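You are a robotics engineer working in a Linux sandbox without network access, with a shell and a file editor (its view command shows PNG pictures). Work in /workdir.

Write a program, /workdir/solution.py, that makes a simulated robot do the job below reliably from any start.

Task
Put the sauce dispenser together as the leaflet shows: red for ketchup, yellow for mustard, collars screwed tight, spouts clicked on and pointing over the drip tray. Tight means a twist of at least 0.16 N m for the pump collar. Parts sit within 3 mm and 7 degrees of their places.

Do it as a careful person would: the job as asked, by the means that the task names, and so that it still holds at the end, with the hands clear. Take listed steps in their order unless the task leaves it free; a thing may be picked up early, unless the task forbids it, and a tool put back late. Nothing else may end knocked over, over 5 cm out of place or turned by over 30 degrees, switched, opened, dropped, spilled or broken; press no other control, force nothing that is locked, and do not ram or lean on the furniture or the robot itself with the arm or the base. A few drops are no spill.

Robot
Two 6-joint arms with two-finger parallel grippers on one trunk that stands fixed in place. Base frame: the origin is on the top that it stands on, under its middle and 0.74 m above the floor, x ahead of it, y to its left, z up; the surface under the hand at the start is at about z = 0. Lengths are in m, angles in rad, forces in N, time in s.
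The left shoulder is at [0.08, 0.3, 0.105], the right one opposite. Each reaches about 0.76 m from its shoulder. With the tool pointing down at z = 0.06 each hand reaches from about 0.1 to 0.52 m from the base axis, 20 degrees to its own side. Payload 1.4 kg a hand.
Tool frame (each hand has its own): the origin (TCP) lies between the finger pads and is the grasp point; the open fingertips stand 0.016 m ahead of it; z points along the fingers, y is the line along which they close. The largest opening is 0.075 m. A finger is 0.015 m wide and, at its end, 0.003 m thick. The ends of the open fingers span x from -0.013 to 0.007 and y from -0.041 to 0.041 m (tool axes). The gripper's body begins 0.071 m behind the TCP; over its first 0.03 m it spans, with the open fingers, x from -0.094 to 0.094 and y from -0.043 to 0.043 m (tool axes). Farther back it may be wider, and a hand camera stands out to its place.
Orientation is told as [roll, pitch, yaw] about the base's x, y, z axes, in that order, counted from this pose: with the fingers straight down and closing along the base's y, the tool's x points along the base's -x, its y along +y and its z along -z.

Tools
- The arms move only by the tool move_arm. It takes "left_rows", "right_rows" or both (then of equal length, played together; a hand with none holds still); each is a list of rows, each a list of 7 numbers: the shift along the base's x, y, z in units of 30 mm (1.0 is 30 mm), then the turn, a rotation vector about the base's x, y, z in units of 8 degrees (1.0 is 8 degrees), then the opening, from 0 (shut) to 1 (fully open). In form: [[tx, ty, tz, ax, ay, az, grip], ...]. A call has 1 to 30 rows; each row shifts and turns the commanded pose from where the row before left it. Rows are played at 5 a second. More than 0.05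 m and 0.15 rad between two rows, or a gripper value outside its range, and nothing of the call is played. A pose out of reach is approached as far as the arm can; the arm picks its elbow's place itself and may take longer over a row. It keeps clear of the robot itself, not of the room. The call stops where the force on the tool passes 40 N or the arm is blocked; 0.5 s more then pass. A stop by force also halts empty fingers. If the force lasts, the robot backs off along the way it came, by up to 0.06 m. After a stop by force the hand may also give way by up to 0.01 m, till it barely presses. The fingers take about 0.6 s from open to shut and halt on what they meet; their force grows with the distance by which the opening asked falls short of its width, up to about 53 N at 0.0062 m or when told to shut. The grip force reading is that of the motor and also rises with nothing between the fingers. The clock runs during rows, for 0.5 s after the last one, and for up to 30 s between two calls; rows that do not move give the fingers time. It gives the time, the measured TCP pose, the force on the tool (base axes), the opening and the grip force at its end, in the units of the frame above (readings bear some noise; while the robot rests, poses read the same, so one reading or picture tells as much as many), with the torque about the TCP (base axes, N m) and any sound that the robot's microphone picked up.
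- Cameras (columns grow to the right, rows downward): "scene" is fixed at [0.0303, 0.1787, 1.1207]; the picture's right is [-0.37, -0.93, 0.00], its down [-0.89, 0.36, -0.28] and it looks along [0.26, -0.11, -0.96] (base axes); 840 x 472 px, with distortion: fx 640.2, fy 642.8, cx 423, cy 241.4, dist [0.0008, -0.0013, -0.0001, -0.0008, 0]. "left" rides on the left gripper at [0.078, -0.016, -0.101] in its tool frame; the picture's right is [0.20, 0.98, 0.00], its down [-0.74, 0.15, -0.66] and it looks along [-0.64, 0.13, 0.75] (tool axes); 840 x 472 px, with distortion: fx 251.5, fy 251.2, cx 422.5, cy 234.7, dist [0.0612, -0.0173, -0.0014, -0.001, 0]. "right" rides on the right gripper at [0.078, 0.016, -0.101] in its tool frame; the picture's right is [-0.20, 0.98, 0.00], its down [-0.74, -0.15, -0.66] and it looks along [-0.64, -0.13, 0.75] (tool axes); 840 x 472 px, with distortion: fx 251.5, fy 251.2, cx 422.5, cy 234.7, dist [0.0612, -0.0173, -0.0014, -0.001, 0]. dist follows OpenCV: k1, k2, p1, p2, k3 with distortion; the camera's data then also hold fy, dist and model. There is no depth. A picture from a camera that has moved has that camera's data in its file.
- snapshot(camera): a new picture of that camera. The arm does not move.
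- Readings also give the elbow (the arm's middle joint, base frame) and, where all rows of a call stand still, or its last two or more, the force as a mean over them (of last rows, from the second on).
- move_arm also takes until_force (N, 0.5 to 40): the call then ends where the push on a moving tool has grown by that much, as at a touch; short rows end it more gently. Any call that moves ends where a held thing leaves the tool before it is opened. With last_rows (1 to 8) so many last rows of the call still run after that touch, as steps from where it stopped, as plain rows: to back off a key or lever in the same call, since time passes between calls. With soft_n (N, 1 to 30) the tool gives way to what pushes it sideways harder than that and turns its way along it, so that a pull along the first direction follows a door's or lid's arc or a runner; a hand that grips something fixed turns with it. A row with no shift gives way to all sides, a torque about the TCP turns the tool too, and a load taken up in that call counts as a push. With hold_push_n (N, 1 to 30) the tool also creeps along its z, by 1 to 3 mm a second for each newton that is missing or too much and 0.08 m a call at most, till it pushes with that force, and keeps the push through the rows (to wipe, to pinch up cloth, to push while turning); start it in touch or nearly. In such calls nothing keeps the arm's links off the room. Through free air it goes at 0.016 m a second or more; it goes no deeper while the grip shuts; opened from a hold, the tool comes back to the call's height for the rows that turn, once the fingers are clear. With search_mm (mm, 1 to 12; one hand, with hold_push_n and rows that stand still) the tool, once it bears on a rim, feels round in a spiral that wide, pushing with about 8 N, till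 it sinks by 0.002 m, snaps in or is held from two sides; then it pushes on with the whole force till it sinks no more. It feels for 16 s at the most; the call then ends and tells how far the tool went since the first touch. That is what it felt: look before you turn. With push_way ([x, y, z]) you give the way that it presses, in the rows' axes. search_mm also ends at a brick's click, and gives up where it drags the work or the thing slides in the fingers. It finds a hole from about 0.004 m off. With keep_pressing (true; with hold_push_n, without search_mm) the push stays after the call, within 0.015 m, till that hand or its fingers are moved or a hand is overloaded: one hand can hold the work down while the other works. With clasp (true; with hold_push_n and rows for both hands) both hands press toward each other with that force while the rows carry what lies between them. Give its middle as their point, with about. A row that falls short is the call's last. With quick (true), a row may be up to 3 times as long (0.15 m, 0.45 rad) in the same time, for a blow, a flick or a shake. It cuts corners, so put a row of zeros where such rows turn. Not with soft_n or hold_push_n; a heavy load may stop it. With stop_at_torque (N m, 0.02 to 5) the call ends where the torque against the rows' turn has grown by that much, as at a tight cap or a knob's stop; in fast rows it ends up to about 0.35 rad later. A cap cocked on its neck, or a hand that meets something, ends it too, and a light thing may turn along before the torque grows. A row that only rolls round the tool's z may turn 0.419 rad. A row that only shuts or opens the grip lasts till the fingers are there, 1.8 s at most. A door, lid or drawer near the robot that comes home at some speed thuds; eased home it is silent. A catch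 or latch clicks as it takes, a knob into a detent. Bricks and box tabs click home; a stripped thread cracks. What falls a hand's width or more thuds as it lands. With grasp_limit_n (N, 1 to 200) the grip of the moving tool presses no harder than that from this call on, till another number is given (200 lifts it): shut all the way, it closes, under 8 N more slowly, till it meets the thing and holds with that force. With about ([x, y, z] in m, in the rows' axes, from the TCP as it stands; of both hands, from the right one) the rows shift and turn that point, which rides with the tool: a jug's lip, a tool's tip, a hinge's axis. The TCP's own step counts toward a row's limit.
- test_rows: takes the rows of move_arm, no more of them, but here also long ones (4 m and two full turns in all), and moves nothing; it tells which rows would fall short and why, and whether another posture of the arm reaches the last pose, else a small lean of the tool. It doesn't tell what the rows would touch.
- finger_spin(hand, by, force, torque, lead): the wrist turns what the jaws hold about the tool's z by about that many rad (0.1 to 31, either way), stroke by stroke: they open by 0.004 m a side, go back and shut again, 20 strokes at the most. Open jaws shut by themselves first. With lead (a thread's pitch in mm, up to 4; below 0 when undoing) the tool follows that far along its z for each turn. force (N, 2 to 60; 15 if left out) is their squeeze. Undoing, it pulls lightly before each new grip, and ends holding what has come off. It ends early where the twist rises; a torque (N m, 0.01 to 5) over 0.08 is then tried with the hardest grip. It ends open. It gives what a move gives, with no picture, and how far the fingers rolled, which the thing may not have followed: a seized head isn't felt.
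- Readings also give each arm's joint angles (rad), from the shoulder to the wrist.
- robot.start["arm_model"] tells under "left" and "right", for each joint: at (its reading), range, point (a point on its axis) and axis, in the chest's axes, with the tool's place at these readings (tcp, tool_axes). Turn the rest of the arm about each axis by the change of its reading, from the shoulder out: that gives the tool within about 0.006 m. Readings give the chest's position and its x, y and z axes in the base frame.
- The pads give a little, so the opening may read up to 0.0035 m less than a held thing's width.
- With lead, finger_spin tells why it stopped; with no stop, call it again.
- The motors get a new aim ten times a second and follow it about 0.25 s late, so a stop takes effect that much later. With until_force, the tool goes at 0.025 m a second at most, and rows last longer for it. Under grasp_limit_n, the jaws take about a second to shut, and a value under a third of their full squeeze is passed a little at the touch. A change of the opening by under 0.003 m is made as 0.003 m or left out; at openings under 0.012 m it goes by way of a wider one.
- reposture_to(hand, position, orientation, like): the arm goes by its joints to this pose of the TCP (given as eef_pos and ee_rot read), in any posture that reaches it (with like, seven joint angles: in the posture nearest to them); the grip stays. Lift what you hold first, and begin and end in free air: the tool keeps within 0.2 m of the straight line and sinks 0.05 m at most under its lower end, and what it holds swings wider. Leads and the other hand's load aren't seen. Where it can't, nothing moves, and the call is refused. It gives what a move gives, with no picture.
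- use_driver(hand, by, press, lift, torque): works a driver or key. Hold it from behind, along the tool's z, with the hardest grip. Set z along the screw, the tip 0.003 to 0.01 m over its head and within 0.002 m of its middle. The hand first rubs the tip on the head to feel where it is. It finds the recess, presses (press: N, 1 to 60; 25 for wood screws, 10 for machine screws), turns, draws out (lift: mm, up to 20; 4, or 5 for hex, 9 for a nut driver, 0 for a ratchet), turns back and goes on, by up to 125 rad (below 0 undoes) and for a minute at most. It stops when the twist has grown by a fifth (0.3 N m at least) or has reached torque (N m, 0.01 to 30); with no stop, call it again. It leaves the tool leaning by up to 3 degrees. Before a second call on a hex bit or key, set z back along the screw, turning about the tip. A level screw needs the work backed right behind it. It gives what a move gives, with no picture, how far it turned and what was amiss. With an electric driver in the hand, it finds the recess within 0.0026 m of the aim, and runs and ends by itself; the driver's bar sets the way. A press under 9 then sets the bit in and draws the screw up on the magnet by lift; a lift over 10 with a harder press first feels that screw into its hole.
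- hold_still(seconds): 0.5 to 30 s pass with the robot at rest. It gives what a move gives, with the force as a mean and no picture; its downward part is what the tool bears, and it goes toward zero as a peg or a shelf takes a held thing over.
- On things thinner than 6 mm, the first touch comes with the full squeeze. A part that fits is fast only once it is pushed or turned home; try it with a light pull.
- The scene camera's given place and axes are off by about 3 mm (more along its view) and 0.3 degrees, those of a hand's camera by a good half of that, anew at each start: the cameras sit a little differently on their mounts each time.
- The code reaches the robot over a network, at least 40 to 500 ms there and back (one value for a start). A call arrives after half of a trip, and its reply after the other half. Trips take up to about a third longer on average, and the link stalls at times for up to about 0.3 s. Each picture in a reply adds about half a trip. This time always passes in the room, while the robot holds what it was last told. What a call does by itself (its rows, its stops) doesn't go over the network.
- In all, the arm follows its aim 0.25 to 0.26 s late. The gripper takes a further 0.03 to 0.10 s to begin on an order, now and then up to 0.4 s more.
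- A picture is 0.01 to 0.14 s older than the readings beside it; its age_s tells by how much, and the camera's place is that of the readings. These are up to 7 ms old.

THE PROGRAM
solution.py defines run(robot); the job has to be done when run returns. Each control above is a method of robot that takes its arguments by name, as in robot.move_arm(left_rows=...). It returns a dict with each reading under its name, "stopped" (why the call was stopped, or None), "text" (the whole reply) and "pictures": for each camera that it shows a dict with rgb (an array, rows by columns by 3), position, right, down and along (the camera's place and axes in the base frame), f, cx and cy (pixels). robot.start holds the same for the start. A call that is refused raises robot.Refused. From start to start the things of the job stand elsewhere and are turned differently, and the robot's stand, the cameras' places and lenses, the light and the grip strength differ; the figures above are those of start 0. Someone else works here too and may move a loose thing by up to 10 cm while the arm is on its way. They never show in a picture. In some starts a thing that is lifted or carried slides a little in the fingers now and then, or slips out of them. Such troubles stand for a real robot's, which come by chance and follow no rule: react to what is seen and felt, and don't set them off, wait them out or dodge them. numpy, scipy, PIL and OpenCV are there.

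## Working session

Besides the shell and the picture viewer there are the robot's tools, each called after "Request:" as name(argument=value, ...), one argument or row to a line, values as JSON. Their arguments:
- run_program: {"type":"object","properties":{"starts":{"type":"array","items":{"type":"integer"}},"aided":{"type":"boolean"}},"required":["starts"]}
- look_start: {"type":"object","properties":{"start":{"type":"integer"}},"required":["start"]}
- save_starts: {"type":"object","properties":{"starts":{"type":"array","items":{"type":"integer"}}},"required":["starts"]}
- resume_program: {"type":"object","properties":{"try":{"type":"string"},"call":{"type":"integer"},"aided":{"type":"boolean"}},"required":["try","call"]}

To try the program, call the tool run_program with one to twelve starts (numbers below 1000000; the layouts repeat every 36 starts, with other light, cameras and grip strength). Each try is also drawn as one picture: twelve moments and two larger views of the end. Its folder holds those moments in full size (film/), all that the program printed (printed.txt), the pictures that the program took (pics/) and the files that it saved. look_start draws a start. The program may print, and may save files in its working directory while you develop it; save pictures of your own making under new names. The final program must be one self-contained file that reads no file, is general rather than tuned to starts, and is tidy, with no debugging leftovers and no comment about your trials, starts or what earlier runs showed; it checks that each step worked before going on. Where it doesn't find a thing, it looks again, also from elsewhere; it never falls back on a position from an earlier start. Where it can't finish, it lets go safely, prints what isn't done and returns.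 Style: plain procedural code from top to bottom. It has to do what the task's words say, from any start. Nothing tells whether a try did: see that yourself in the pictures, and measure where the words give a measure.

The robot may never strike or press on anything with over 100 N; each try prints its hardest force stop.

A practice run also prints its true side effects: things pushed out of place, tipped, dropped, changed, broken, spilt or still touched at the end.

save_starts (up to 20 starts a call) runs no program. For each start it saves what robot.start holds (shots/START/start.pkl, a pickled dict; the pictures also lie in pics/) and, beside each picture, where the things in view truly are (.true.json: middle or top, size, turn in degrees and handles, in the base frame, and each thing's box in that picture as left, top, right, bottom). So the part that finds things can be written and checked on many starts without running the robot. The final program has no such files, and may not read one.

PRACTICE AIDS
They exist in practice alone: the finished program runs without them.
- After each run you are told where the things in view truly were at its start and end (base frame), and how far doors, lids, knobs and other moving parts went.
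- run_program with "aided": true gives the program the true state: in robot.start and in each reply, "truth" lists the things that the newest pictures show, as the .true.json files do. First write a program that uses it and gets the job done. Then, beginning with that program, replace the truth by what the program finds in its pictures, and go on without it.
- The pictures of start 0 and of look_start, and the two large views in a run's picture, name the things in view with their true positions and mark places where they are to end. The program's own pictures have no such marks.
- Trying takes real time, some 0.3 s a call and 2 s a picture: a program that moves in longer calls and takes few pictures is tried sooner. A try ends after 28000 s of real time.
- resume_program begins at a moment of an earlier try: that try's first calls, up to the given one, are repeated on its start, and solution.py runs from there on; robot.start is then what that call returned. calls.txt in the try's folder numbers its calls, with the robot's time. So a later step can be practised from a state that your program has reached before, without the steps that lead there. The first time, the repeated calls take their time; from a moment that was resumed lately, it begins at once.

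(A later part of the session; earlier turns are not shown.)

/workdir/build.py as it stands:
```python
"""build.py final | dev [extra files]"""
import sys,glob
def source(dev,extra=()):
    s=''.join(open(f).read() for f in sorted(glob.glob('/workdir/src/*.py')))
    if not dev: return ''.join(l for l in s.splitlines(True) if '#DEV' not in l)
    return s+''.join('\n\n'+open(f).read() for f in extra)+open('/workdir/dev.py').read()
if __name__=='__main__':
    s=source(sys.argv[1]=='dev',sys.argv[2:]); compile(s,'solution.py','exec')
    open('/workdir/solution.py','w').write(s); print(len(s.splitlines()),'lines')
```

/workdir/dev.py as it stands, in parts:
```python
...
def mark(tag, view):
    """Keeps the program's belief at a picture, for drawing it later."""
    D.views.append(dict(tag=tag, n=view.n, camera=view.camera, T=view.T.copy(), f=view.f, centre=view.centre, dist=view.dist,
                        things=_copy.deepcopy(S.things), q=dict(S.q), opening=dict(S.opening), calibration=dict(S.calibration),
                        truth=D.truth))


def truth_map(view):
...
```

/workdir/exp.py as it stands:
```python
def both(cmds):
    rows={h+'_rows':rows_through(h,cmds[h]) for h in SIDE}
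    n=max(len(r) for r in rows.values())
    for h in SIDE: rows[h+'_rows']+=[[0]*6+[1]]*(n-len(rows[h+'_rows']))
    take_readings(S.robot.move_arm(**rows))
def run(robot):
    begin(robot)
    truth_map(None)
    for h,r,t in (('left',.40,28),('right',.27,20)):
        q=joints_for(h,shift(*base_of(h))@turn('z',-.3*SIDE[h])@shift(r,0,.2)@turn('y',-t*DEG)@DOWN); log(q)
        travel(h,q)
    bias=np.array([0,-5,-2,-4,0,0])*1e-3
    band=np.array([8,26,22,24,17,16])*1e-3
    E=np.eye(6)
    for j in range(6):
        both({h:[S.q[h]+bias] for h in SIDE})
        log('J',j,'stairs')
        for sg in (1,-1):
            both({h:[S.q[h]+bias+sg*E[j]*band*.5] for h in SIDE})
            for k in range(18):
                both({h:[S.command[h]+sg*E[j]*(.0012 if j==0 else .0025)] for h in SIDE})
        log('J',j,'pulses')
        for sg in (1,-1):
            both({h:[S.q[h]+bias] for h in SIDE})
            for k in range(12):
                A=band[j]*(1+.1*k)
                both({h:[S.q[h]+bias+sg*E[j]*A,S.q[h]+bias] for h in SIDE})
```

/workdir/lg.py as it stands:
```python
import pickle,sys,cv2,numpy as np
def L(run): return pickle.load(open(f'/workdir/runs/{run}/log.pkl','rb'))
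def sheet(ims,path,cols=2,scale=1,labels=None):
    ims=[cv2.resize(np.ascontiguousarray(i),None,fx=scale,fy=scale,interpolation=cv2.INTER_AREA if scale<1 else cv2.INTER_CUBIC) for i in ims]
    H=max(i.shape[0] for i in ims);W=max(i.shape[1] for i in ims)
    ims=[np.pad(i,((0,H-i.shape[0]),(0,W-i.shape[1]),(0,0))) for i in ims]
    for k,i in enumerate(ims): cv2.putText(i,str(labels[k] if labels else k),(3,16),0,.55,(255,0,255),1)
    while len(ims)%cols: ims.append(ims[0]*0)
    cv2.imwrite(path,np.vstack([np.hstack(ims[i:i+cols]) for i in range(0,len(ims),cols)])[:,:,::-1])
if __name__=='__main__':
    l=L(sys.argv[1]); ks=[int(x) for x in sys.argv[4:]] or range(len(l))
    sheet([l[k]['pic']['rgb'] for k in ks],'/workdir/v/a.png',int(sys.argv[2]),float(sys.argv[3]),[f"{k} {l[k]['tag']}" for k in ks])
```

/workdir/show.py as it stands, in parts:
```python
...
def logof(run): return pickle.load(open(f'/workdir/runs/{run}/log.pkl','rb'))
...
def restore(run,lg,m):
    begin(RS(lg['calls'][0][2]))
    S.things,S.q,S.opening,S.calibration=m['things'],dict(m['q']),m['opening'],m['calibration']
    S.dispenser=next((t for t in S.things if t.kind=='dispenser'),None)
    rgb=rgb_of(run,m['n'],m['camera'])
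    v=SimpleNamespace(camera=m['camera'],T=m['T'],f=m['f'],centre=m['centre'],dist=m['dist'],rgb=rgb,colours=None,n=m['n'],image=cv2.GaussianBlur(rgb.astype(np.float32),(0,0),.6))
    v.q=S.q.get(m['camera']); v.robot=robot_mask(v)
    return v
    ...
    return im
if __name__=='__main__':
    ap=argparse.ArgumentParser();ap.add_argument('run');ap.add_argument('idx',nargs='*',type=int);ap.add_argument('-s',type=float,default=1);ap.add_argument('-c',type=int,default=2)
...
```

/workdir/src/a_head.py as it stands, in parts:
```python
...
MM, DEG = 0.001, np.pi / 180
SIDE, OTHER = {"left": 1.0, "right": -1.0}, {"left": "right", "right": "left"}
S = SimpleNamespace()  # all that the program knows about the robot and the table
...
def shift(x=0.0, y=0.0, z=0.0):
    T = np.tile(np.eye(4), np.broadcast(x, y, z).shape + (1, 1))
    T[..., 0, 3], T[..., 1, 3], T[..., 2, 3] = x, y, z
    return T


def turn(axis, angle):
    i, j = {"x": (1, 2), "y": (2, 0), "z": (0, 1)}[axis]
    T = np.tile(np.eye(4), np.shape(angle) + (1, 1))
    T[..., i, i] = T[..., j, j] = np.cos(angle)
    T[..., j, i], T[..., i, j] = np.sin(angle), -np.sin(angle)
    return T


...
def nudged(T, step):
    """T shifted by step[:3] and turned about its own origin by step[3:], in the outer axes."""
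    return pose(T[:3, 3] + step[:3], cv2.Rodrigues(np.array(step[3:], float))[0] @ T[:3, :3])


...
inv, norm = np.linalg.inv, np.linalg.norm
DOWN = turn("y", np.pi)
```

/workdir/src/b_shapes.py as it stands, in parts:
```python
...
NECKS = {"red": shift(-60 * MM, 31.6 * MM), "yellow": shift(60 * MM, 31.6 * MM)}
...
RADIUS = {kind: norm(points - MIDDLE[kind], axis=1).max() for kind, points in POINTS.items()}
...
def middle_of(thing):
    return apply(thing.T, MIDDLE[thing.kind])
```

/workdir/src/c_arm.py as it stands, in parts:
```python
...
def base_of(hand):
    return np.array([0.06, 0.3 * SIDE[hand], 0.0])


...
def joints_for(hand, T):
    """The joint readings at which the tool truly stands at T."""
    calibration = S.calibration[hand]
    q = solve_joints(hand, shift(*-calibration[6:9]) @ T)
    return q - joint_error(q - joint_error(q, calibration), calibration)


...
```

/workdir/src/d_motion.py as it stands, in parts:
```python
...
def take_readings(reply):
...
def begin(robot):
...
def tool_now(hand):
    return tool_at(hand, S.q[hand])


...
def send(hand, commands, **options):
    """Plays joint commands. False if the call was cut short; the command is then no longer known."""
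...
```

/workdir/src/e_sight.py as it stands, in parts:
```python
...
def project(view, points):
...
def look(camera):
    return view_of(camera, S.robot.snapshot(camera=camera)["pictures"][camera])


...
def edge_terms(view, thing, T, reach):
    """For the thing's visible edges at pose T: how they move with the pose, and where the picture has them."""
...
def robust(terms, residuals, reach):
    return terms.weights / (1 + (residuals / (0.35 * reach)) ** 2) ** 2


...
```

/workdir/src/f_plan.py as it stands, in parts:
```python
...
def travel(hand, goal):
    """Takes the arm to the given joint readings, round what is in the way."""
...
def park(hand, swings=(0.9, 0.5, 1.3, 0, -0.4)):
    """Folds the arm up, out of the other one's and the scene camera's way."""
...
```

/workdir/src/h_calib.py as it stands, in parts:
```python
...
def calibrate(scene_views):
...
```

```bash
cd /workdir; python show.py 009_start4; python show.py 009_start4 63 81 118 134 220 294 -s 2 -z 200,40,640,330 -g 1.4
```

```text
30:pre 39:at 48:lifted 56:hover 63:hover 70:hover 78:down 81:left 84:pre 87:at 96:lifted 104:hover 111:hover 118:hover 131:down 134:left 138:pre 145:at 149:lifted 157:hover 164:hover 171:hover 180:down 183:left 186:pre 195:at 198:lifted 206:hover 213:hover 220:hover 228:down 231:left 234:pre 248:at 257:lifted 265:hover 272:hover 279:hover 286:down 289:left 293:pre 294:at 297:lifted
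```

View /workdir/v/a.png

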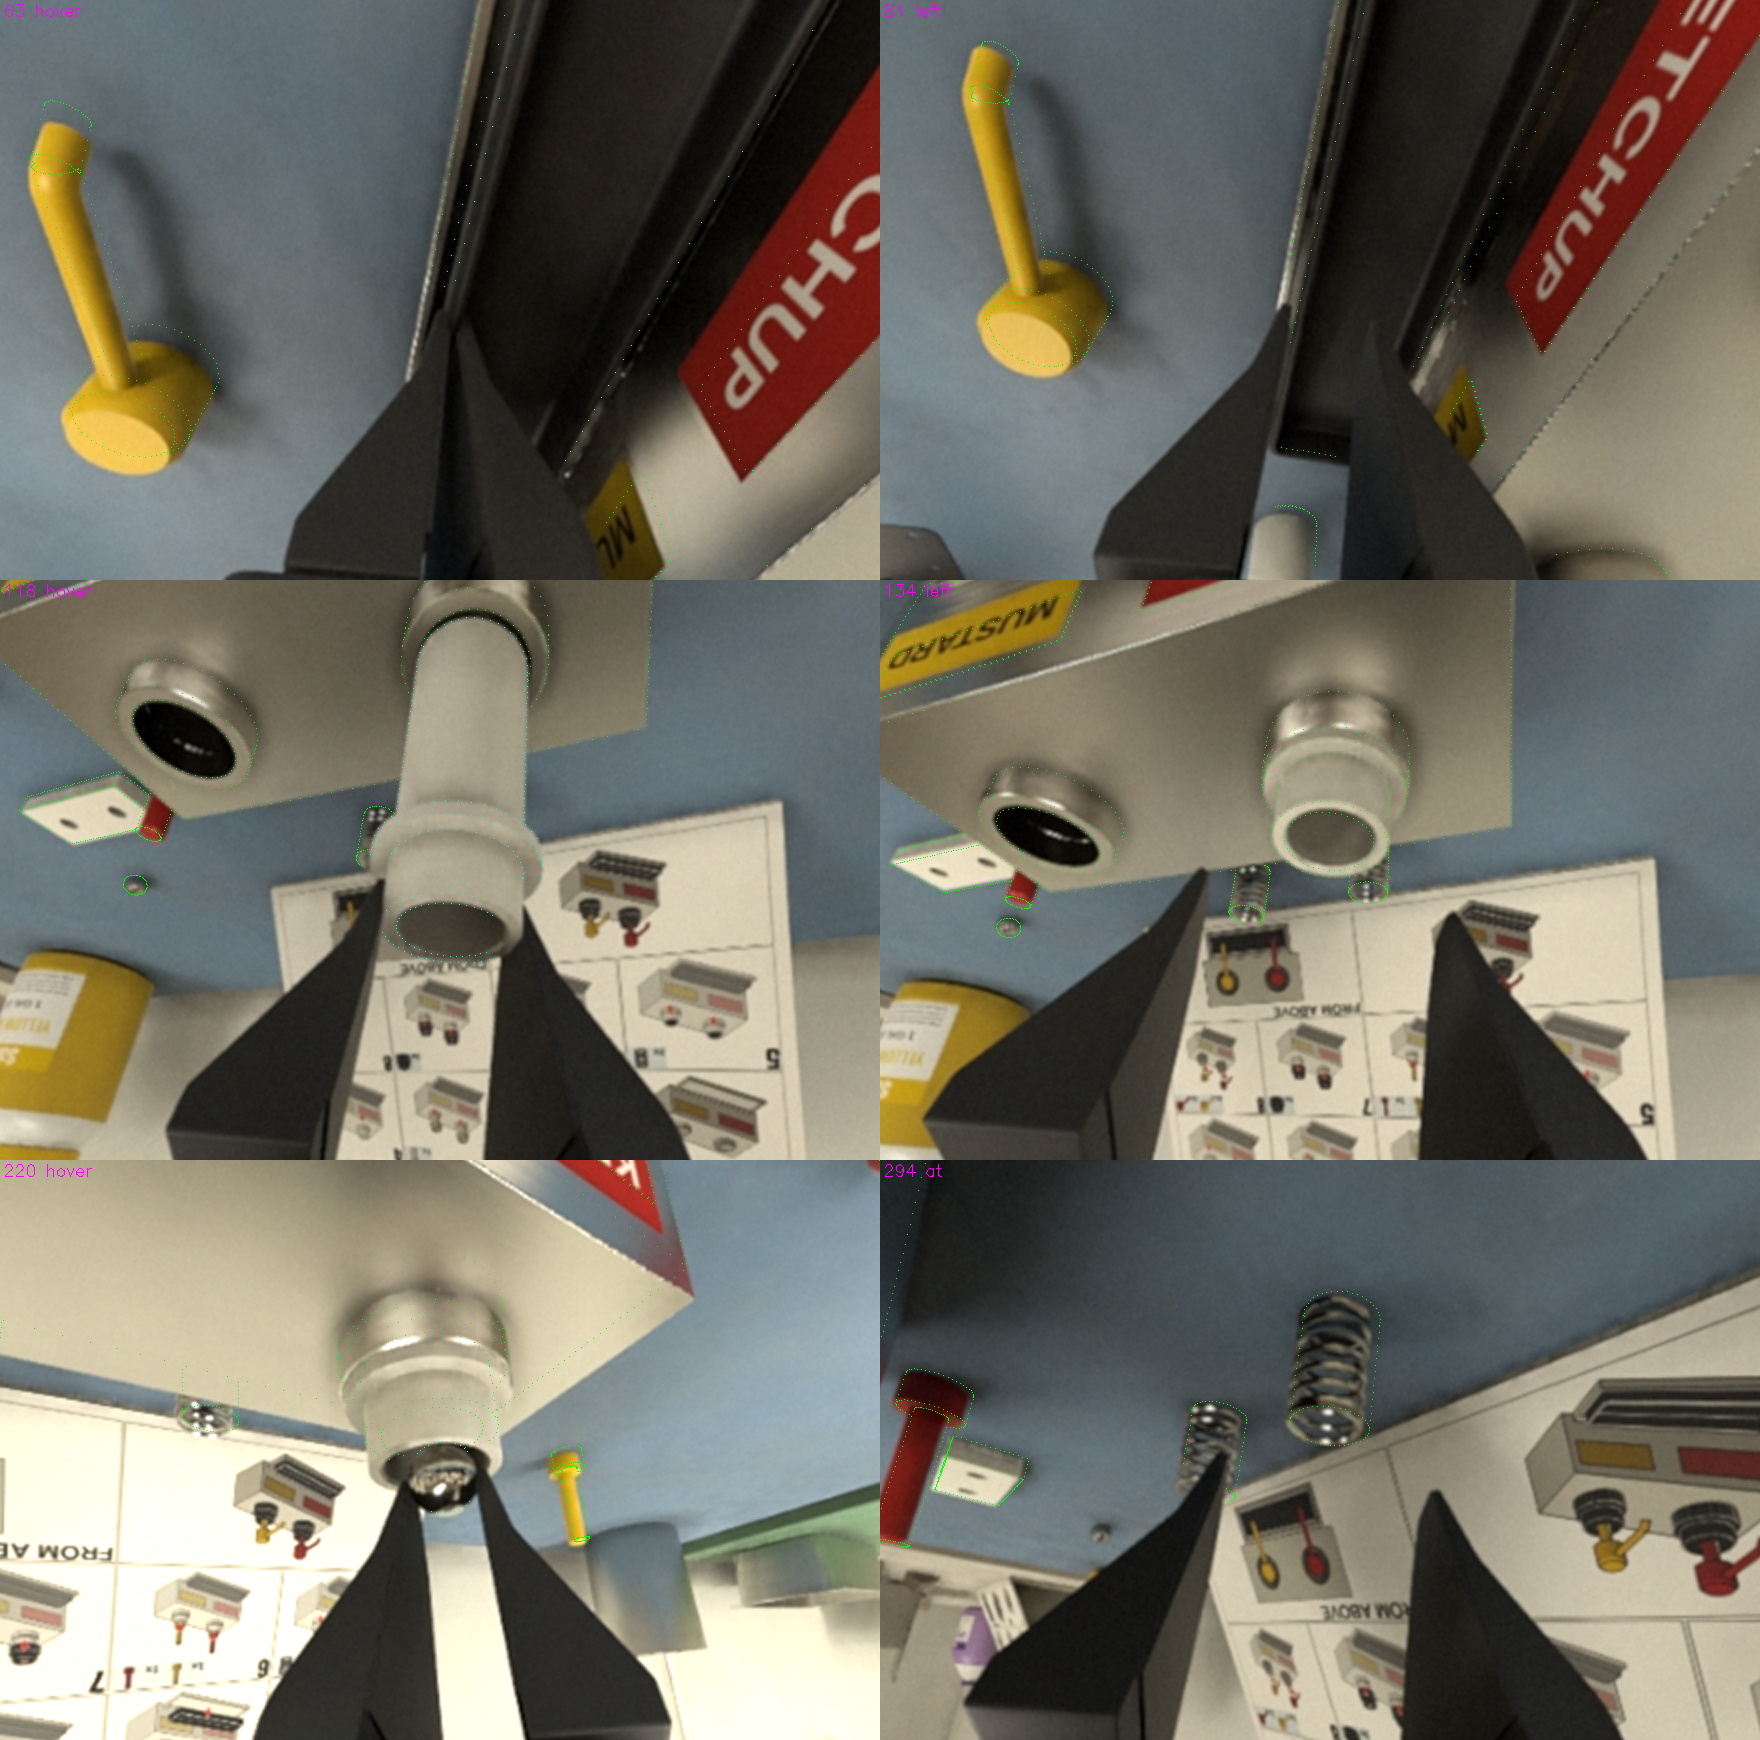

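```bash
cd /workdir; cat > exp.py <<'EOF'
def run(robot):
    begin(robot)
    truth_map(None)
    for h in SIDE: park(h)
    calibrate([look('scene')])
    h='left'
    n=(S.dispenser.T@NECKS['red'])[:3,3]; a=np.arctan2(*(n-base_of(h))[1::-1])
    q=joints_for(h,shift(n[0],n[1],.19)@turn('z',a)@turn('y',-25*DEG)@DOWN); travel(h,q)
    bias=np.array([0,-4,1,-1,0,0])*1e-3; band=np.array([8,26,20,24,19,14])*1e-3; E=np.eye(6)
    def rec(tag): mark(tag,look(h))
    rec('arrived')
    for k in range(3): take_readings(S.robot.hold_still(seconds=.5)); rec('hold')
    for k in range(4): send(h,[S.q[h]+bias]); rec('centre')
    for k in range(3): take_readings(S.robot.move_arm(left_rows=[[0]*6+[1]])); rec('zero row')
    for j in range(5):
        for sg in (1,-1):
            for A in (.5,1.4,1.7,2.0,2.3):
                send(h,[S.q[h]+bias+sg*E[j]*A*band[j],S.q[h]+bias]); rec(f'pulse {j} {sg*A}')
    for k in range(4):
        send(h,[S.q[h]+bias+E[1]*.03]*2); rec('down')
EOF
python build.py dev exp.py
```

```text
1043 lines
```

Request:
run_program(
  starts=[4],
  aided=true,
)

```text
start 4: the program ran to its end; ended at 113 s after 157 calls; force stops 0; side effects: none; picture: runs/011_start4/film.png
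truly, at the start (base frame, m): sauce dispenser middle [0.359, 0.026, 0.052], turned -93.0 degrees; drip tray middle [0.475, 0.422, 0.011], turned -91.0 degrees; pump barrel middle [0.441, 0.235, 0.049], turned -127.0 degrees; valve ball middle [0.373, -0.232, 0.01], turned -28.0 degrees; pump spring middle [0.549, 0.047, 0.02], turned -149.0 degrees; pump plunger middle [0.45, -0.137, 0.04], turned 153.0 degrees; pump barrel middle [0.299, -0.163, 0.049], turned 106.0 degrees; valve ball middle [0.566, -0.321, 0.01], turned 70.0 degrees; pump spring middle [0.554, -0.049, 0.02], turned 123.0 degrees; pump plunger middle [0.572, 0.335, 0.04], turned -34.0 degrees; pump collar middle [0.308, 0.418, 0.02], turned -39.0 degrees; pump spout middle [0.27, 0.228, 0.015], turned -89.0 degrees; pump collar middle [0.336, -0.305, 0.02], turned 110.0 degrees; pump spout middle [0.193, 0.017, 0.015], turned 180.0 degrees; ball rest middle [0.48, -0.26, 0.007], turned -90.0 degrees; leaflet middle [0.705, 0.012, 0.133], turned -90.0 degrees
truly, at the end (base frame, m): sauce dispenser middle [0.359, 0.026, 0.052], turned -93.0 degrees; drip tray middle [0.475, 0.422, 0.011], turned -91.0 degrees; pump barrel middle [0.441, 0.235, 0.049], turned -127.0 degrees; valve ball middle [0.373, -0.232, 0.01], turned -28.0 degrees; pump spring middle [0.549, 0.047, 0.02], turned -149.0 degrees; pump plunger middle [0.45, -0.137, 0.04], turned 153.0 degrees; pump barrel middle [0.299, -0.163, 0.049], turned 106.0 degrees; valve ball middle [0.566, -0.321, 0.01], turned 70.0 degrees; pump spring middle [0.554, -0.049, 0.02], turned 123.0 degrees; pump plunger middle [0.572, 0.335, 0.04], turned -34.0 degrees; pump collar middle [0.308, 0.418, 0.02], turned -39.0 degrees; pump spout middle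 [0.27, 0.228, 0.015], turned -89.0 degrees; pump collar middle [0.336, -0.305, 0.02], turned 110.0 degrees; pump spout middle [0.193, 0.017, 0.015], turned 180.0 degrees; leaflet middle [0.705, 0.012, 0.133], turned -90.0 degrees; ball rest middle [0.48, -0.26, 0.007], turned -90.0 degrees
```

```bash
cd /workdir; cat > an.py <<'EOF'
from show import *
run=sys.argv[1]; lg=logof(run); last=None
np.set_printoptions(formatter={'float':lambda x:f'{x:5.1f}'})
def regis(v):
    for reach in (6,4,2,2,2):
        H=np.diag(1/np.r_[[3*MM]*3,[1*DEG]*3]**2); g=0
        for t in S.things:
            if t.kind in('spring','ball'): continue
            e=edge_terms(v,t,t.T,reach)
            if not e: continue
            lever=t.T[:3,3]-v.T[:3,3]; E=np.eye(6); J=-e.J@np.vstack([E[:3]+np.cross(E[3:].T,lever).T,E[3:]])
            w=J.T*robust(e,e.offsets,reach); H=H+w@J; g=g+w@e.offsets
        v.T=nudged(v.T,np.linalg.solve(H,g))
for m in lg['views']:
    v=restore(run,lg,m); h=v.camera; regis(v)
    tool=v.T@inv(nudged(S.mount[h],S.calibration[h][9:])); qs=joints_for(h,tool); q=S.q[h]; rd=tool_now(h)
    if last: print(f"{m['tag']:14s}",'read dq',(q-last[0])*1e3,'seen dq',(qs-last[1])*1e3,'read',(rd-last[2])[:3,3]/MM,'seen',(tool-last[3])[:3,3]/MM,'s-r',(tool-rd)[:3,3]/MM)
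    last=q,qs,rd,tool
EOF
python an.py 011_start4
```

```text
hold           read dq [ -0.4  -0.1  -1.1  -0.6   0.3   0.1] seen dq [ -1.4  -0.2  -1.8  -0.5   0.3  -0.1] read [  0.2  -0.3   0.4] seen [  0.1  -0.6   0.6] s-r [ -0.9  -1.6  -0.0]
hold           read dq [  0.1   0.6  -2.1   1.0  -0.5   0.2] seen dq [ -0.2   0.2  -0.8  -0.1   0.3   0.3] read [  0.1  -0.1   0.4] seen [  0.1  -0.1   0.2] s-r [ -0.9  -1.6  -0.2]
hold           read dq [  0.0  -0.3  -0.2  -0.1   0.0   0.1] seen dq [ -0.0   0.1  -0.7   0.1   0.2   0.1] read [  0.0  -0.0   0.2] seen [  0.1  -0.1   0.2] s-r [ -0.9  -1.7  -0.2]
centre         read dq [ -0.4   0.0  -1.7   1.3  -2.1  -1.6] seen dq [ -0.0   0.4  -0.5  -0.0  -0.1  -0.0] read [ -0.3  -0.3   0.4] seen [  0.1  -0.1  -0.0] s-r [ -0.5  -1.4  -0.6]
centre         read dq [ -0.1  -0.3   0.4  -0.0  -0.0   0.1] seen dq [ -0.0  -0.1   0.2   0.0   0.0   0.0] read [ -0.1  -0.0  -0.0] seen [ -0.0   0.0  -0.0] s-r [ -0.5  -1.4  -0.6]
centre         read dq [ -1.7  -0.0   0.0   0.0   0.2   0.3] seen dq [  0.1  -0.3   0.5  -0.4  -0.1  -0.1] read [ -0.4  -0.5  -0.0] seen [ -0.0   0.0  -0.0] s-r [ -0.1  -0.8  -0.7]
centre         read dq [  0.0   0.0  -0.0   0.0   0.0   0.0] seen dq [ -0.0   0.2  -0.3   0.3  -0.0   0.0] read [  0.0   0.0  -0.0] seen [ -0.0  -0.0   0.0] s-r [ -0.1  -0.8  -0.7]
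zero row       read dq [ -0.0  -0.0   0.0  -0.0   0.0  -0.0] seen dq [ -0.0   0.1  -0.2   0.2  -0.0   0.0] read [  0.0  -0.0   0.0] seen [ -0.0  -0.0   0.0] s-r [ -0.1  -0.8  -0.7]
zero row       read dq [  0.0   0.0   0.0   0.0   0.0   0.0] seen dq [  0.0  -0.2   0.3  -0.1  -0.0   0.0] read [  0.0   0.0   0.0] seen [ -0.0   0.0   0.0] s-r [ -0.2  -0.8  -0.6]
zero row       read dq [  0.0  -0.0   0.0  -0.0  -0.0   0.0] seen dq [ -0.0  -0.1   0.1  -0.1   0.0   0.0] read [  0.0  -0.0   0.0] seen [ -0.0  -0.0  -0.0] s-r [ -0.2  -0.8  -0.7]
pulse 0 0.5    read dq [  0.6  -0.5   0.7  -0.2   0.0  -0.0] seen dq [ -0.0  -0.1   0.0   0.1   0.0   0.1] read [  0.0   0.3   0.0] seen [ -0.0   0.0   0.0] s-r [ -0.2  -1.1  -0.6]
pulse 0 1.4    read dq [ -0.3   0.7  -0.8   0.7  -0.2  -0.2] seen dq [  0.0  -0.0   0.1  -0.0   0.0   0.0] read [ -0.1  -0.1  -0.1] seen [ -0.0   0.0  -0.0] s-r [ -0.2  -0.9  -0.6]
pulse 0 1.7    read dq [ -0.7   0.1  -0.1  -0.1   0.1   0.3] seen dq [ -0.0  -0.3   0.2  -0.2  -0.0   0.0] read [ -0.1  -0.2   0.0] seen [ -0.0   0.0   0.1] s-r [ -0.1  -0.7  -0.5]
pulse 0 2.0    read dq [  0.4   0.1  -0.1  -0.0  -0.1  -0.2] seen dq [  0.1   0.1  -0.2   0.1  -0.1  -0.0] read [  0.1   0.1   0.0] seen [  0.0  -0.0   0.0] s-r [ -0.2  -0.8  -0.5]
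pulse 0 2.3    read dq [ -0.7  -0.7   1.5  -0.4   0.2   0.5] seen dq [ -0.1   0.1  -0.2   0.1   0.1   0.1] read [ -0.3  -0.1  -0.1] seen [  0.0  -0.0   0.0] s-r [  0.2  -0.7  -0.4]
pulse 0 -0.5   read dq [  1.1  -0.1   0.1  -0.1  -0.5  -0.6] seen dq [ -0.1   0.1  -0.3   0.2   0.1   0.1] read [  0.2   0.3   0.0] seen [ -0.0  -0.0   0.0] s-r [ -0.1  -1.1  -0.3]
pulse 0 -1.4   read dq [ -0.3   0.3  -0.9   0.5  -0.0  -0.1] seen dq [ -0.1   0.1  -0.3   0.2  -0.1  -0.1] read [ -0.0  -0.1   0.1] seen [ -0.0  -0.0   0.0] s-r [ -0.1  -1.0  -0.4]
pulse 0 -1.7   read dq [ -1.7  -0.0   0.0   0.0  -0.0   0.2] seen dq [ -1.4  -0.3   0.3  -0.2   0.0   0.1] read [ -0.4  -0.6  -0.0] seen [ -0.3  -0.5   0.0] s-r [  0.0  -0.9  -0.4]
pulse 0 -2.0   read dq [ -4.8  -0.2  -0.2  -0.1  -0.2   0.1] seen dq [ -7.4  -0.2  -0.1   0.1   0.1   0.1] read [ -1.0  -1.6   0.2] seen [ -1.7  -2.4   0.1] s-r [ -0.6  -1.7  -0.4]
pulse 0 -2.3   read dq [ -3.1  -1.0   1.5  -1.1  -0.4  -0.7] seen dq [ -3.8  -0.6   0.6  -0.4  -0.0  -0.0] read [ -0.8  -1.0  -0.0] seen [ -0.9  -1.2   0.1] s-r [ -0.7  -1.9  -0.3]
pulse 1 0.5    read dq [ -1.1  -0.7   0.9  -0.4   0.2   0.2] seen dq [ -0.0   0.5  -0.8   0.4  -0.0   0.0] read [ -0.3  -0.3   0.0] seen [  0.0  -0.0   0.0] s-r [ -0.4  -1.6  -0.3]
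pulse 1 1.4    read dq [ -2.8   0.3  -0.3   0.5   0.5   0.7] seen dq [ -0.1   0.0   0.1  -0.1   0.0   0.0] read [ -0.6  -0.9  -0.1] seen [ -0.0  -0.0  -0.0] s-r [  0.3  -0.8  -0.3]
pulse 1 1.7    read dq [ -0.5  -0.0   0.0   0.1  -0.1  -0.1] seen dq [ -0.0   0.4  -0.2   0.2  -0.1  -0.0] read [ -0.1  -0.2  -0.0] seen [  0.0  -0.0  -0.1] s-r [  0.4  -0.6  -0.4]
pulse 1 2.0    read dq [  0.3   6.6  -0.2  -0.3  -0.6  -0.3] seen dq [ -0.2   6.5   0.4  -0.2   0.1  -0.0] read [  0.6  -0.3  -2.4] seen [  0.4  -0.4  -2.6] s-r [  0.3  -0.7  -0.6]
pulse 1 2.3    read dq [ -1.2  12.3  -2.0   1.1   0.7   0.7] seen dq [ -0.3  11.4  -0.1   0.1   0.3  -0.0] read [  0.8  -0.9  -4.1] seen [  0.8  -0.6  -4.3] s-r [  0.3  -0.3  -0.8]
pulse 1 -0.5   read dq [ -0.2  -0.5   1.1  -0.7   0.1  -0.1] seen dq [ -0.1   0.1  -0.3   0.2  -0.1  -0.0] read [ -0.1  -0.0  -0.1] seen [ -0.0  -0.0   0.1] s-r [  0.4  -0.3  -0.6]
pulse 1 -1.4   read dq [ -0.3   0.5  -0.5   0.4   0.1   0.0] seen dq [ -0.2  -0.2   0.3  -0.1   0.1   0.1] read [ -0.0  -0.1  -0.0] seen [ -0.1  -0.0   0.0] s-r [  0.3  -0.3  -0.6]
pulse 1 -1.7   read dq [ -0.0  -0.1   0.1  -0.1  -0.0  -0.1] seen dq [ -0.2  -0.3   0.2  -0.2   0.1   0.0] read [ -0.0  -0.0   0.0] seen [ -0.0  -0.1   0.1] s-r [  0.3  -0.3  -0.5]
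pulse 1 -2.0   read dq [ -0.0  -5.9  -0.2  -0.1  -0.3   0.3] seen dq [ -0.1  -5.9  -0.7   0.4  -0.1   0.1] read [ -0.4   0.2   2.3] seen [ -0.4   0.2   2.4] s-r [  0.2  -0.3  -0.4]
pulse 1 -2.3   read dq [ -0.1 -12.1   0.8  -0.4  -0.1  -0.4] seen dq [  0.0 -11.8   0.6  -0.5  -0.3  -0.1] read [ -1.0   0.6   4.3] seen [ -0.9   0.5   4.3] s-r [  0.3  -0.3  -0.4]
pulse 2 0.5    read dq [  0.5  -0.4   0.1   0.2  -0.3  -0.4] seen dq [ -0.2   0.3  -0.3   0.3   0.1   0.2] read [ -0.0   0.2   0.1] seen [ -0.0  -0.1  -0.0] s-r [  0.3  -0.6  -0.5]
pulse 2 1.4    read dq [  0.0   0.0   1.1   0.1  -0.0  -0.1] seen dq [ -0.1  -0.0   1.2   0.1   0.0   0.0] read [ -0.2   0.1  -0.3] seen [ -0.2   0.1  -0.4] s-r [  0.3  -0.6  -0.5]
pulse 2 1.7    read dq [ -0.2   0.7   1.2   0.1  -0.1   0.7] seen dq [  0.0  -0.0   2.0   0.0  -0.1  -0.1] read [ -0.2  -0.0  -0.6] seen [ -0.3   0.2  -0.6] s-r [  0.2  -0.4  -0.5]
pulse 2 2.0    read dq [  1.0  -1.1   9.3  -0.4   0.2  -0.6] seen dq [ -0.0  -0.4   8.6  -0.4   0.1  -0.2] read [ -1.0   1.2  -2.4] seen [ -1.1   0.8  -2.4] s-r [  0.1  -0.9  -0.5]
pulse 2 2.3    read dq [  0.2   2.0   2.3   1.0   0.0   0.2] seen dq [ -0.0   0.0   5.2   0.2   0.1  -0.1] read [ -0.3   0.3  -1.5] seen [ -0.8   0.5  -1.6] s-r [ -0.3  -0.7  -0.6]
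pulse 2 -0.5   read dq [ -0.9  -0.4   0.5  -0.4   0.1   0.2] seen dq [ -0.0  -0.3   0.3  -0.4  -0.0  -0.1] read [ -0.2  -0.3   0.0] seen [ -0.0  -0.0   0.1] s-r [ -0.1  -0.4  -0.6]
pulse 2 -1.4   read dq [ -0.2   0.1  -0.1  -0.2  -0.0   0.2] seen dq [  0.1   0.3  -0.6   0.2  -0.2  -0.1] read [  0.0  -0.1   0.0] seen [  0.1  -0.0   0.1] s-r [ -0.1  -0.3  -0.6]
pulse 2 -1.7   read dq [ -0.3  -1.8  -2.6  -0.7   0.0  -0.4] seen dq [ -0.3   0.3  -5.8   0.4   0.2   0.4] read [  0.3  -0.3   1.5] seen [  0.7  -0.6   1.6] s-r [  0.3  -0.6  -0.4]
pulse 2 -2.0   read dq [ -0.2   1.5  -9.6   1.4   0.3   0.1] seen dq [ -0.1  -0.1  -7.2  -0.1  -0.0   0.1] read [  1.1  -0.8   2.3] seen [  1.0  -0.7   2.2] s-r [  0.1  -0.5  -0.5]
pulse 2 -2.3   read dq [  0.1  -1.3 -13.3  -1.4  -0.1   0.2] seen dq [ -0.2  -0.2 -15.6  -0.3  -0.2   0.3] read [  2.0  -1.3   4.6] seen [  2.1  -1.5   4.8] s-r [  0.3  -0.7  -0.3]
pulse 3 0.5    read dq [  0.0  -0.1   0.1  -0.1  -0.2  -0.0] seen dq [ -0.2  -0.6   1.0  -0.6   0.2   0.0] read [ -0.0  -0.0   0.0] seen [ -0.1   0.0  -0.0] s-r [  0.2  -0.7  -0.3]
pulse 3 1.4    read dq [ -0.0   0.0  -0.0   0.0   0.0  -0.0] seen dq [  0.0   0.2  -0.4   0.2  -0.1  -0.1] read [ -0.0   0.0  -0.0] seen [  0.0  -0.0   0.0] s-r [  0.2  -0.7  -0.3]
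pulse 3 1.7    read dq [ -0.5  -0.2   0.1   1.1   0.2   0.3] seen dq [  0.1   0.1  -0.2   1.3  -0.2  -0.2] read [ -0.4   0.0  -0.0] seen [ -0.2   0.2  -0.0] s-r [  0.3  -0.6  -0.3]
pulse 3 2.0    read dq [ -0.3   1.3  -1.9   7.2  -0.1   0.2] seen dq [ -0.2   0.2  -0.3   7.0   0.2   0.0] read [ -1.1   0.6  -0.3] seen [ -1.3   0.8  -0.4] s-r [  0.1  -0.4  -0.4]
pulse 3 2.3    read dq [  0.2  -0.2  -0.4  16.6  -0.5  -0.4] seen dq [  0.1   0.0  -0.2  16.3   0.2  -0.3] read [ -3.2   2.2  -0.8] seen [ -3.1   2.1  -0.9] s-r [  0.2  -0.4  -0.5]
pulse 3 -0.5   read dq [  0.3  -0.2  -0.1   0.5   0.0  -0.6] seen dq [ -0.1   0.0  -0.2   0.0   0.0   0.1] read [ -0.0   0.2   0.1] seen [  0.0  -0.1   0.1] s-r [  0.2  -0.6  -0.6]
pulse 3 -1.4   read dq [  0.0  -0.2   0.2  -0.3  -0.1  -0.0] seen dq [ -0.1  -0.2   0.1  -0.2   0.0   0.0] read [  0.0  -0.0   0.0] seen [ -0.0  -0.0   0.1] s-r [  0.2  -0.6  -0.5]
pulse 3 -1.7   read dq [ -0.3   0.3  -0.6  -0.5   0.1   0.3] seen dq [ -0.2   0.4  -0.8  -0.2   0.1   0.2] read [  0.1  -0.2   0.1] seen [  0.1  -0.2   0.1] s-r [  0.2  -0.6  -0.5]
pulse 3 -2.0   read dq [ -0.1  -0.6   0.4  -1.5   0.3   0.1] seen dq [ -0.1  -0.3   0.2  -1.8   0.0   0.0] read [  0.2  -0.1   0.2] seen [  0.3  -0.2   0.2] s-r [  0.3  -0.7  -0.5]
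pulse 3 -2.3   read dq [ -0.2   0.4  -0.2  -4.5   0.2  -0.0] seen dq [  0.1  -0.0  -0.1  -4.0  -0.3  -0.1] read [  0.9  -0.6   0.2] seen [  0.8  -0.5   0.3] s-r [  0.2  -0.6  -0.4]
pulse 4 0.5    read dq [ -0.1   0.0  -0.0   0.0   0.2  -0.1] seen dq [ -0.2   0.0  -0.2   0.1   0.1   0.1] read [  0.0   0.0   0.0] seen [ -0.0  -0.1   0.0] s-r [  0.1  -0.7  -0.4]
pulse 4 1.4    read dq [ -0.5  -0.2  -0.3   0.1   0.7   0.3] seen dq [ -0.1   0.2  -0.6   0.3   0.1  -0.0] read [ -0.1  -0.1   0.1] seen [  0.0  -0.0   0.1] s-r [  0.2  -0.6  -0.5]
pulse 4 1.7    read dq [  0.1   0.1   0.1  -0.1   3.3  -0.3] seen dq [ -0.2  -0.3   0.4  -0.5   4.3   0.1] read [  0.4   0.5  -0.1] seen [  0.4   0.5   0.0] s-r [  0.2  -0.6  -0.4]
pulse 4 2.0    read dq [  0.2  -0.1  -0.2   0.3   4.7  -0.0] seen dq [ -0.1   0.2  -0.4   0.2   5.0   0.0] read [  0.5   0.7   0.1] seen [  0.5   0.6   0.0] s-r [  0.3  -0.7  -0.4]
pulse 4 2.3    read dq [  0.2   0.3  -0.5  -0.1   6.6  -0.0] seen dq [ -0.1  -0.3   0.2  -0.3   6.0   0.1] read [  0.8   0.9   0.0] seen [  0.5   0.8   0.1] s-r [  0.0  -0.8  -0.4]
pulse 4 -0.5   read dq [  0.1  -0.1   0.1  -0.2  -0.4  -0.0] seen dq [  0.0  -0.0  -0.2  -0.0  -0.2  -0.1] read [ -0.0  -0.0   0.0] seen [  0.0  -0.0   0.1] s-r [  0.1  -0.8  -0.3]
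pulse 4 -1.4   read dq [ -0.2   0.2  -0.2  -0.1  -0.2   0.1] seen dq [ -0.1   0.2  -0.5   0.3   0.1   0.1] read [ -0.0  -0.1   0.0] seen [ -0.0  -0.1   0.0] s-r [  0.1  -0.7  -0.3]
pulse 4 -1.7   read dq [  0.8  -0.1  -0.3   0.4  -0.1  -0.2] seen dq [ -0.1  -0.0  -0.2   0.0   0.0   0.1] read [  0.1   0.3   0.1] seen [ -0.0  -0.1   0.1] s-r [ -0.1  -1.0  -0.4]
pulse 4 -2.0   read dq [ -0.9   0.1  -0.4   0.2  -1.3   0.3] seen dq [ -0.0  -0.3   0.4  -0.4  -1.8  -0.1] read [ -0.3  -0.5   0.1] seen [ -0.2  -0.2   0.0] s-r [  0.1  -0.8  -0.4]
pulse 4 -2.3   read dq [ -0.6   0.1  -0.9   0.4  -2.2   0.4] seen dq [ -0.0   0.4  -0.8   0.5  -2.0  -0.1] read [ -0.3  -0.5   0.2] seen [ -0.1  -0.3   0.1] s-r [  0.2  -0.5  -0.6]
down           read dq [ -1.3   6.5   1.2  -1.0   1.4   0.1] seen dq [ -0.3   5.8  -0.1   0.0   0.2   0.1] read [  0.4  -0.6  -2.8] seen [  0.4  -0.4  -2.2] s-r [  0.3  -0.3   0.0]
down           read dq [  0.0   6.6   0.4   0.0  -0.2  -0.3] seen dq [ -0.2   7.2  -0.4   0.4   0.2   0.0] read [  0.4  -0.3  -2.6] seen [  0.5  -0.4  -2.6] s-r [  0.3  -0.4   0.0]
down           read dq [ -0.0   9.5  -2.3   1.1   0.1   0.0] seen dq [ -0.3   8.3  -0.0   0.0   0.3   0.1] read [  0.8  -0.5  -2.9] seen [  0.6  -0.5  -3.2] s-r [  0.1  -0.4  -0.2]
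down           read dq [  0.0   6.8   1.4  -0.6   0.0  -0.2] seen dq [ -0.2   7.3   0.7  -0.5   0.2  -0.0] read [  0.4  -0.3  -3.0] seen [  0.5  -0.4  -2.9] s-r [  0.2  -0.5  -0.1]
```

```bash
cd /workdir; cat > crop.py <<'EOF'
from show import *
def crops(run,kind,n=8,size=330,gain=1.5,dots=False,state=None):
    lg=logof(run); c=[]
    for m in lg['views']:
        if m['camera']=='scene': continue
        v=SimpleNamespace(T=m['T'],f=m['f'],centre=m['centre'],dist=m['dist'])
        for t in m['things']:
            if t.kind==kind and (state is None or t.state==state):
                p=middle_of(t); d=(p-v.T[:3,3])@v.T[:3,2]; u=project(v,p); r=RADIUS[kind]/max(d,.01)*250*1.25
                if d>.05 and r<u[0]<840-r and r*.7<u[1]<300: c.append((d,m,u,r))
    out=[]
    for d,m,u,r in sorted(c,key=lambda x:x[0])[:n]:
        v=restore(run,lg,m); sc=size/2/r
        im=cv2.warpAffine(np.clip(v.rgb*gain,0,255).astype(np.uint8),np.array([[sc,0,size/2-sc*u[0]],[0,sc,size/2-sc*u[1]]]),(size,size),flags=cv2.INTER_CUBIC)
        if dots:
            for t in S.things:
                e=edge_terms(v,t,t.T,2)
                for w in e.pixels if e else []: cv2.circle(im,tuple(np.round((w-u)*sc+size/2).astype(int)),1,(0,255,0),-1)
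        cv2.putText(im,f"{m['n']} {d*1000:.0f}",(30,16),0,.5,(255,0,255),1); out.append(im)
    return out
if __name__=='__main__':
    ims=crops('009_start4','spring',3,480)+crops('008_start0','spring',1,480)+crops('008_start0','plunger',2,480)+crops('009_start4','ball',10,480)[4:]
    sheet(ims,'v/a.png',4)
EOF
python crop.py
```

```text
(no output)
```

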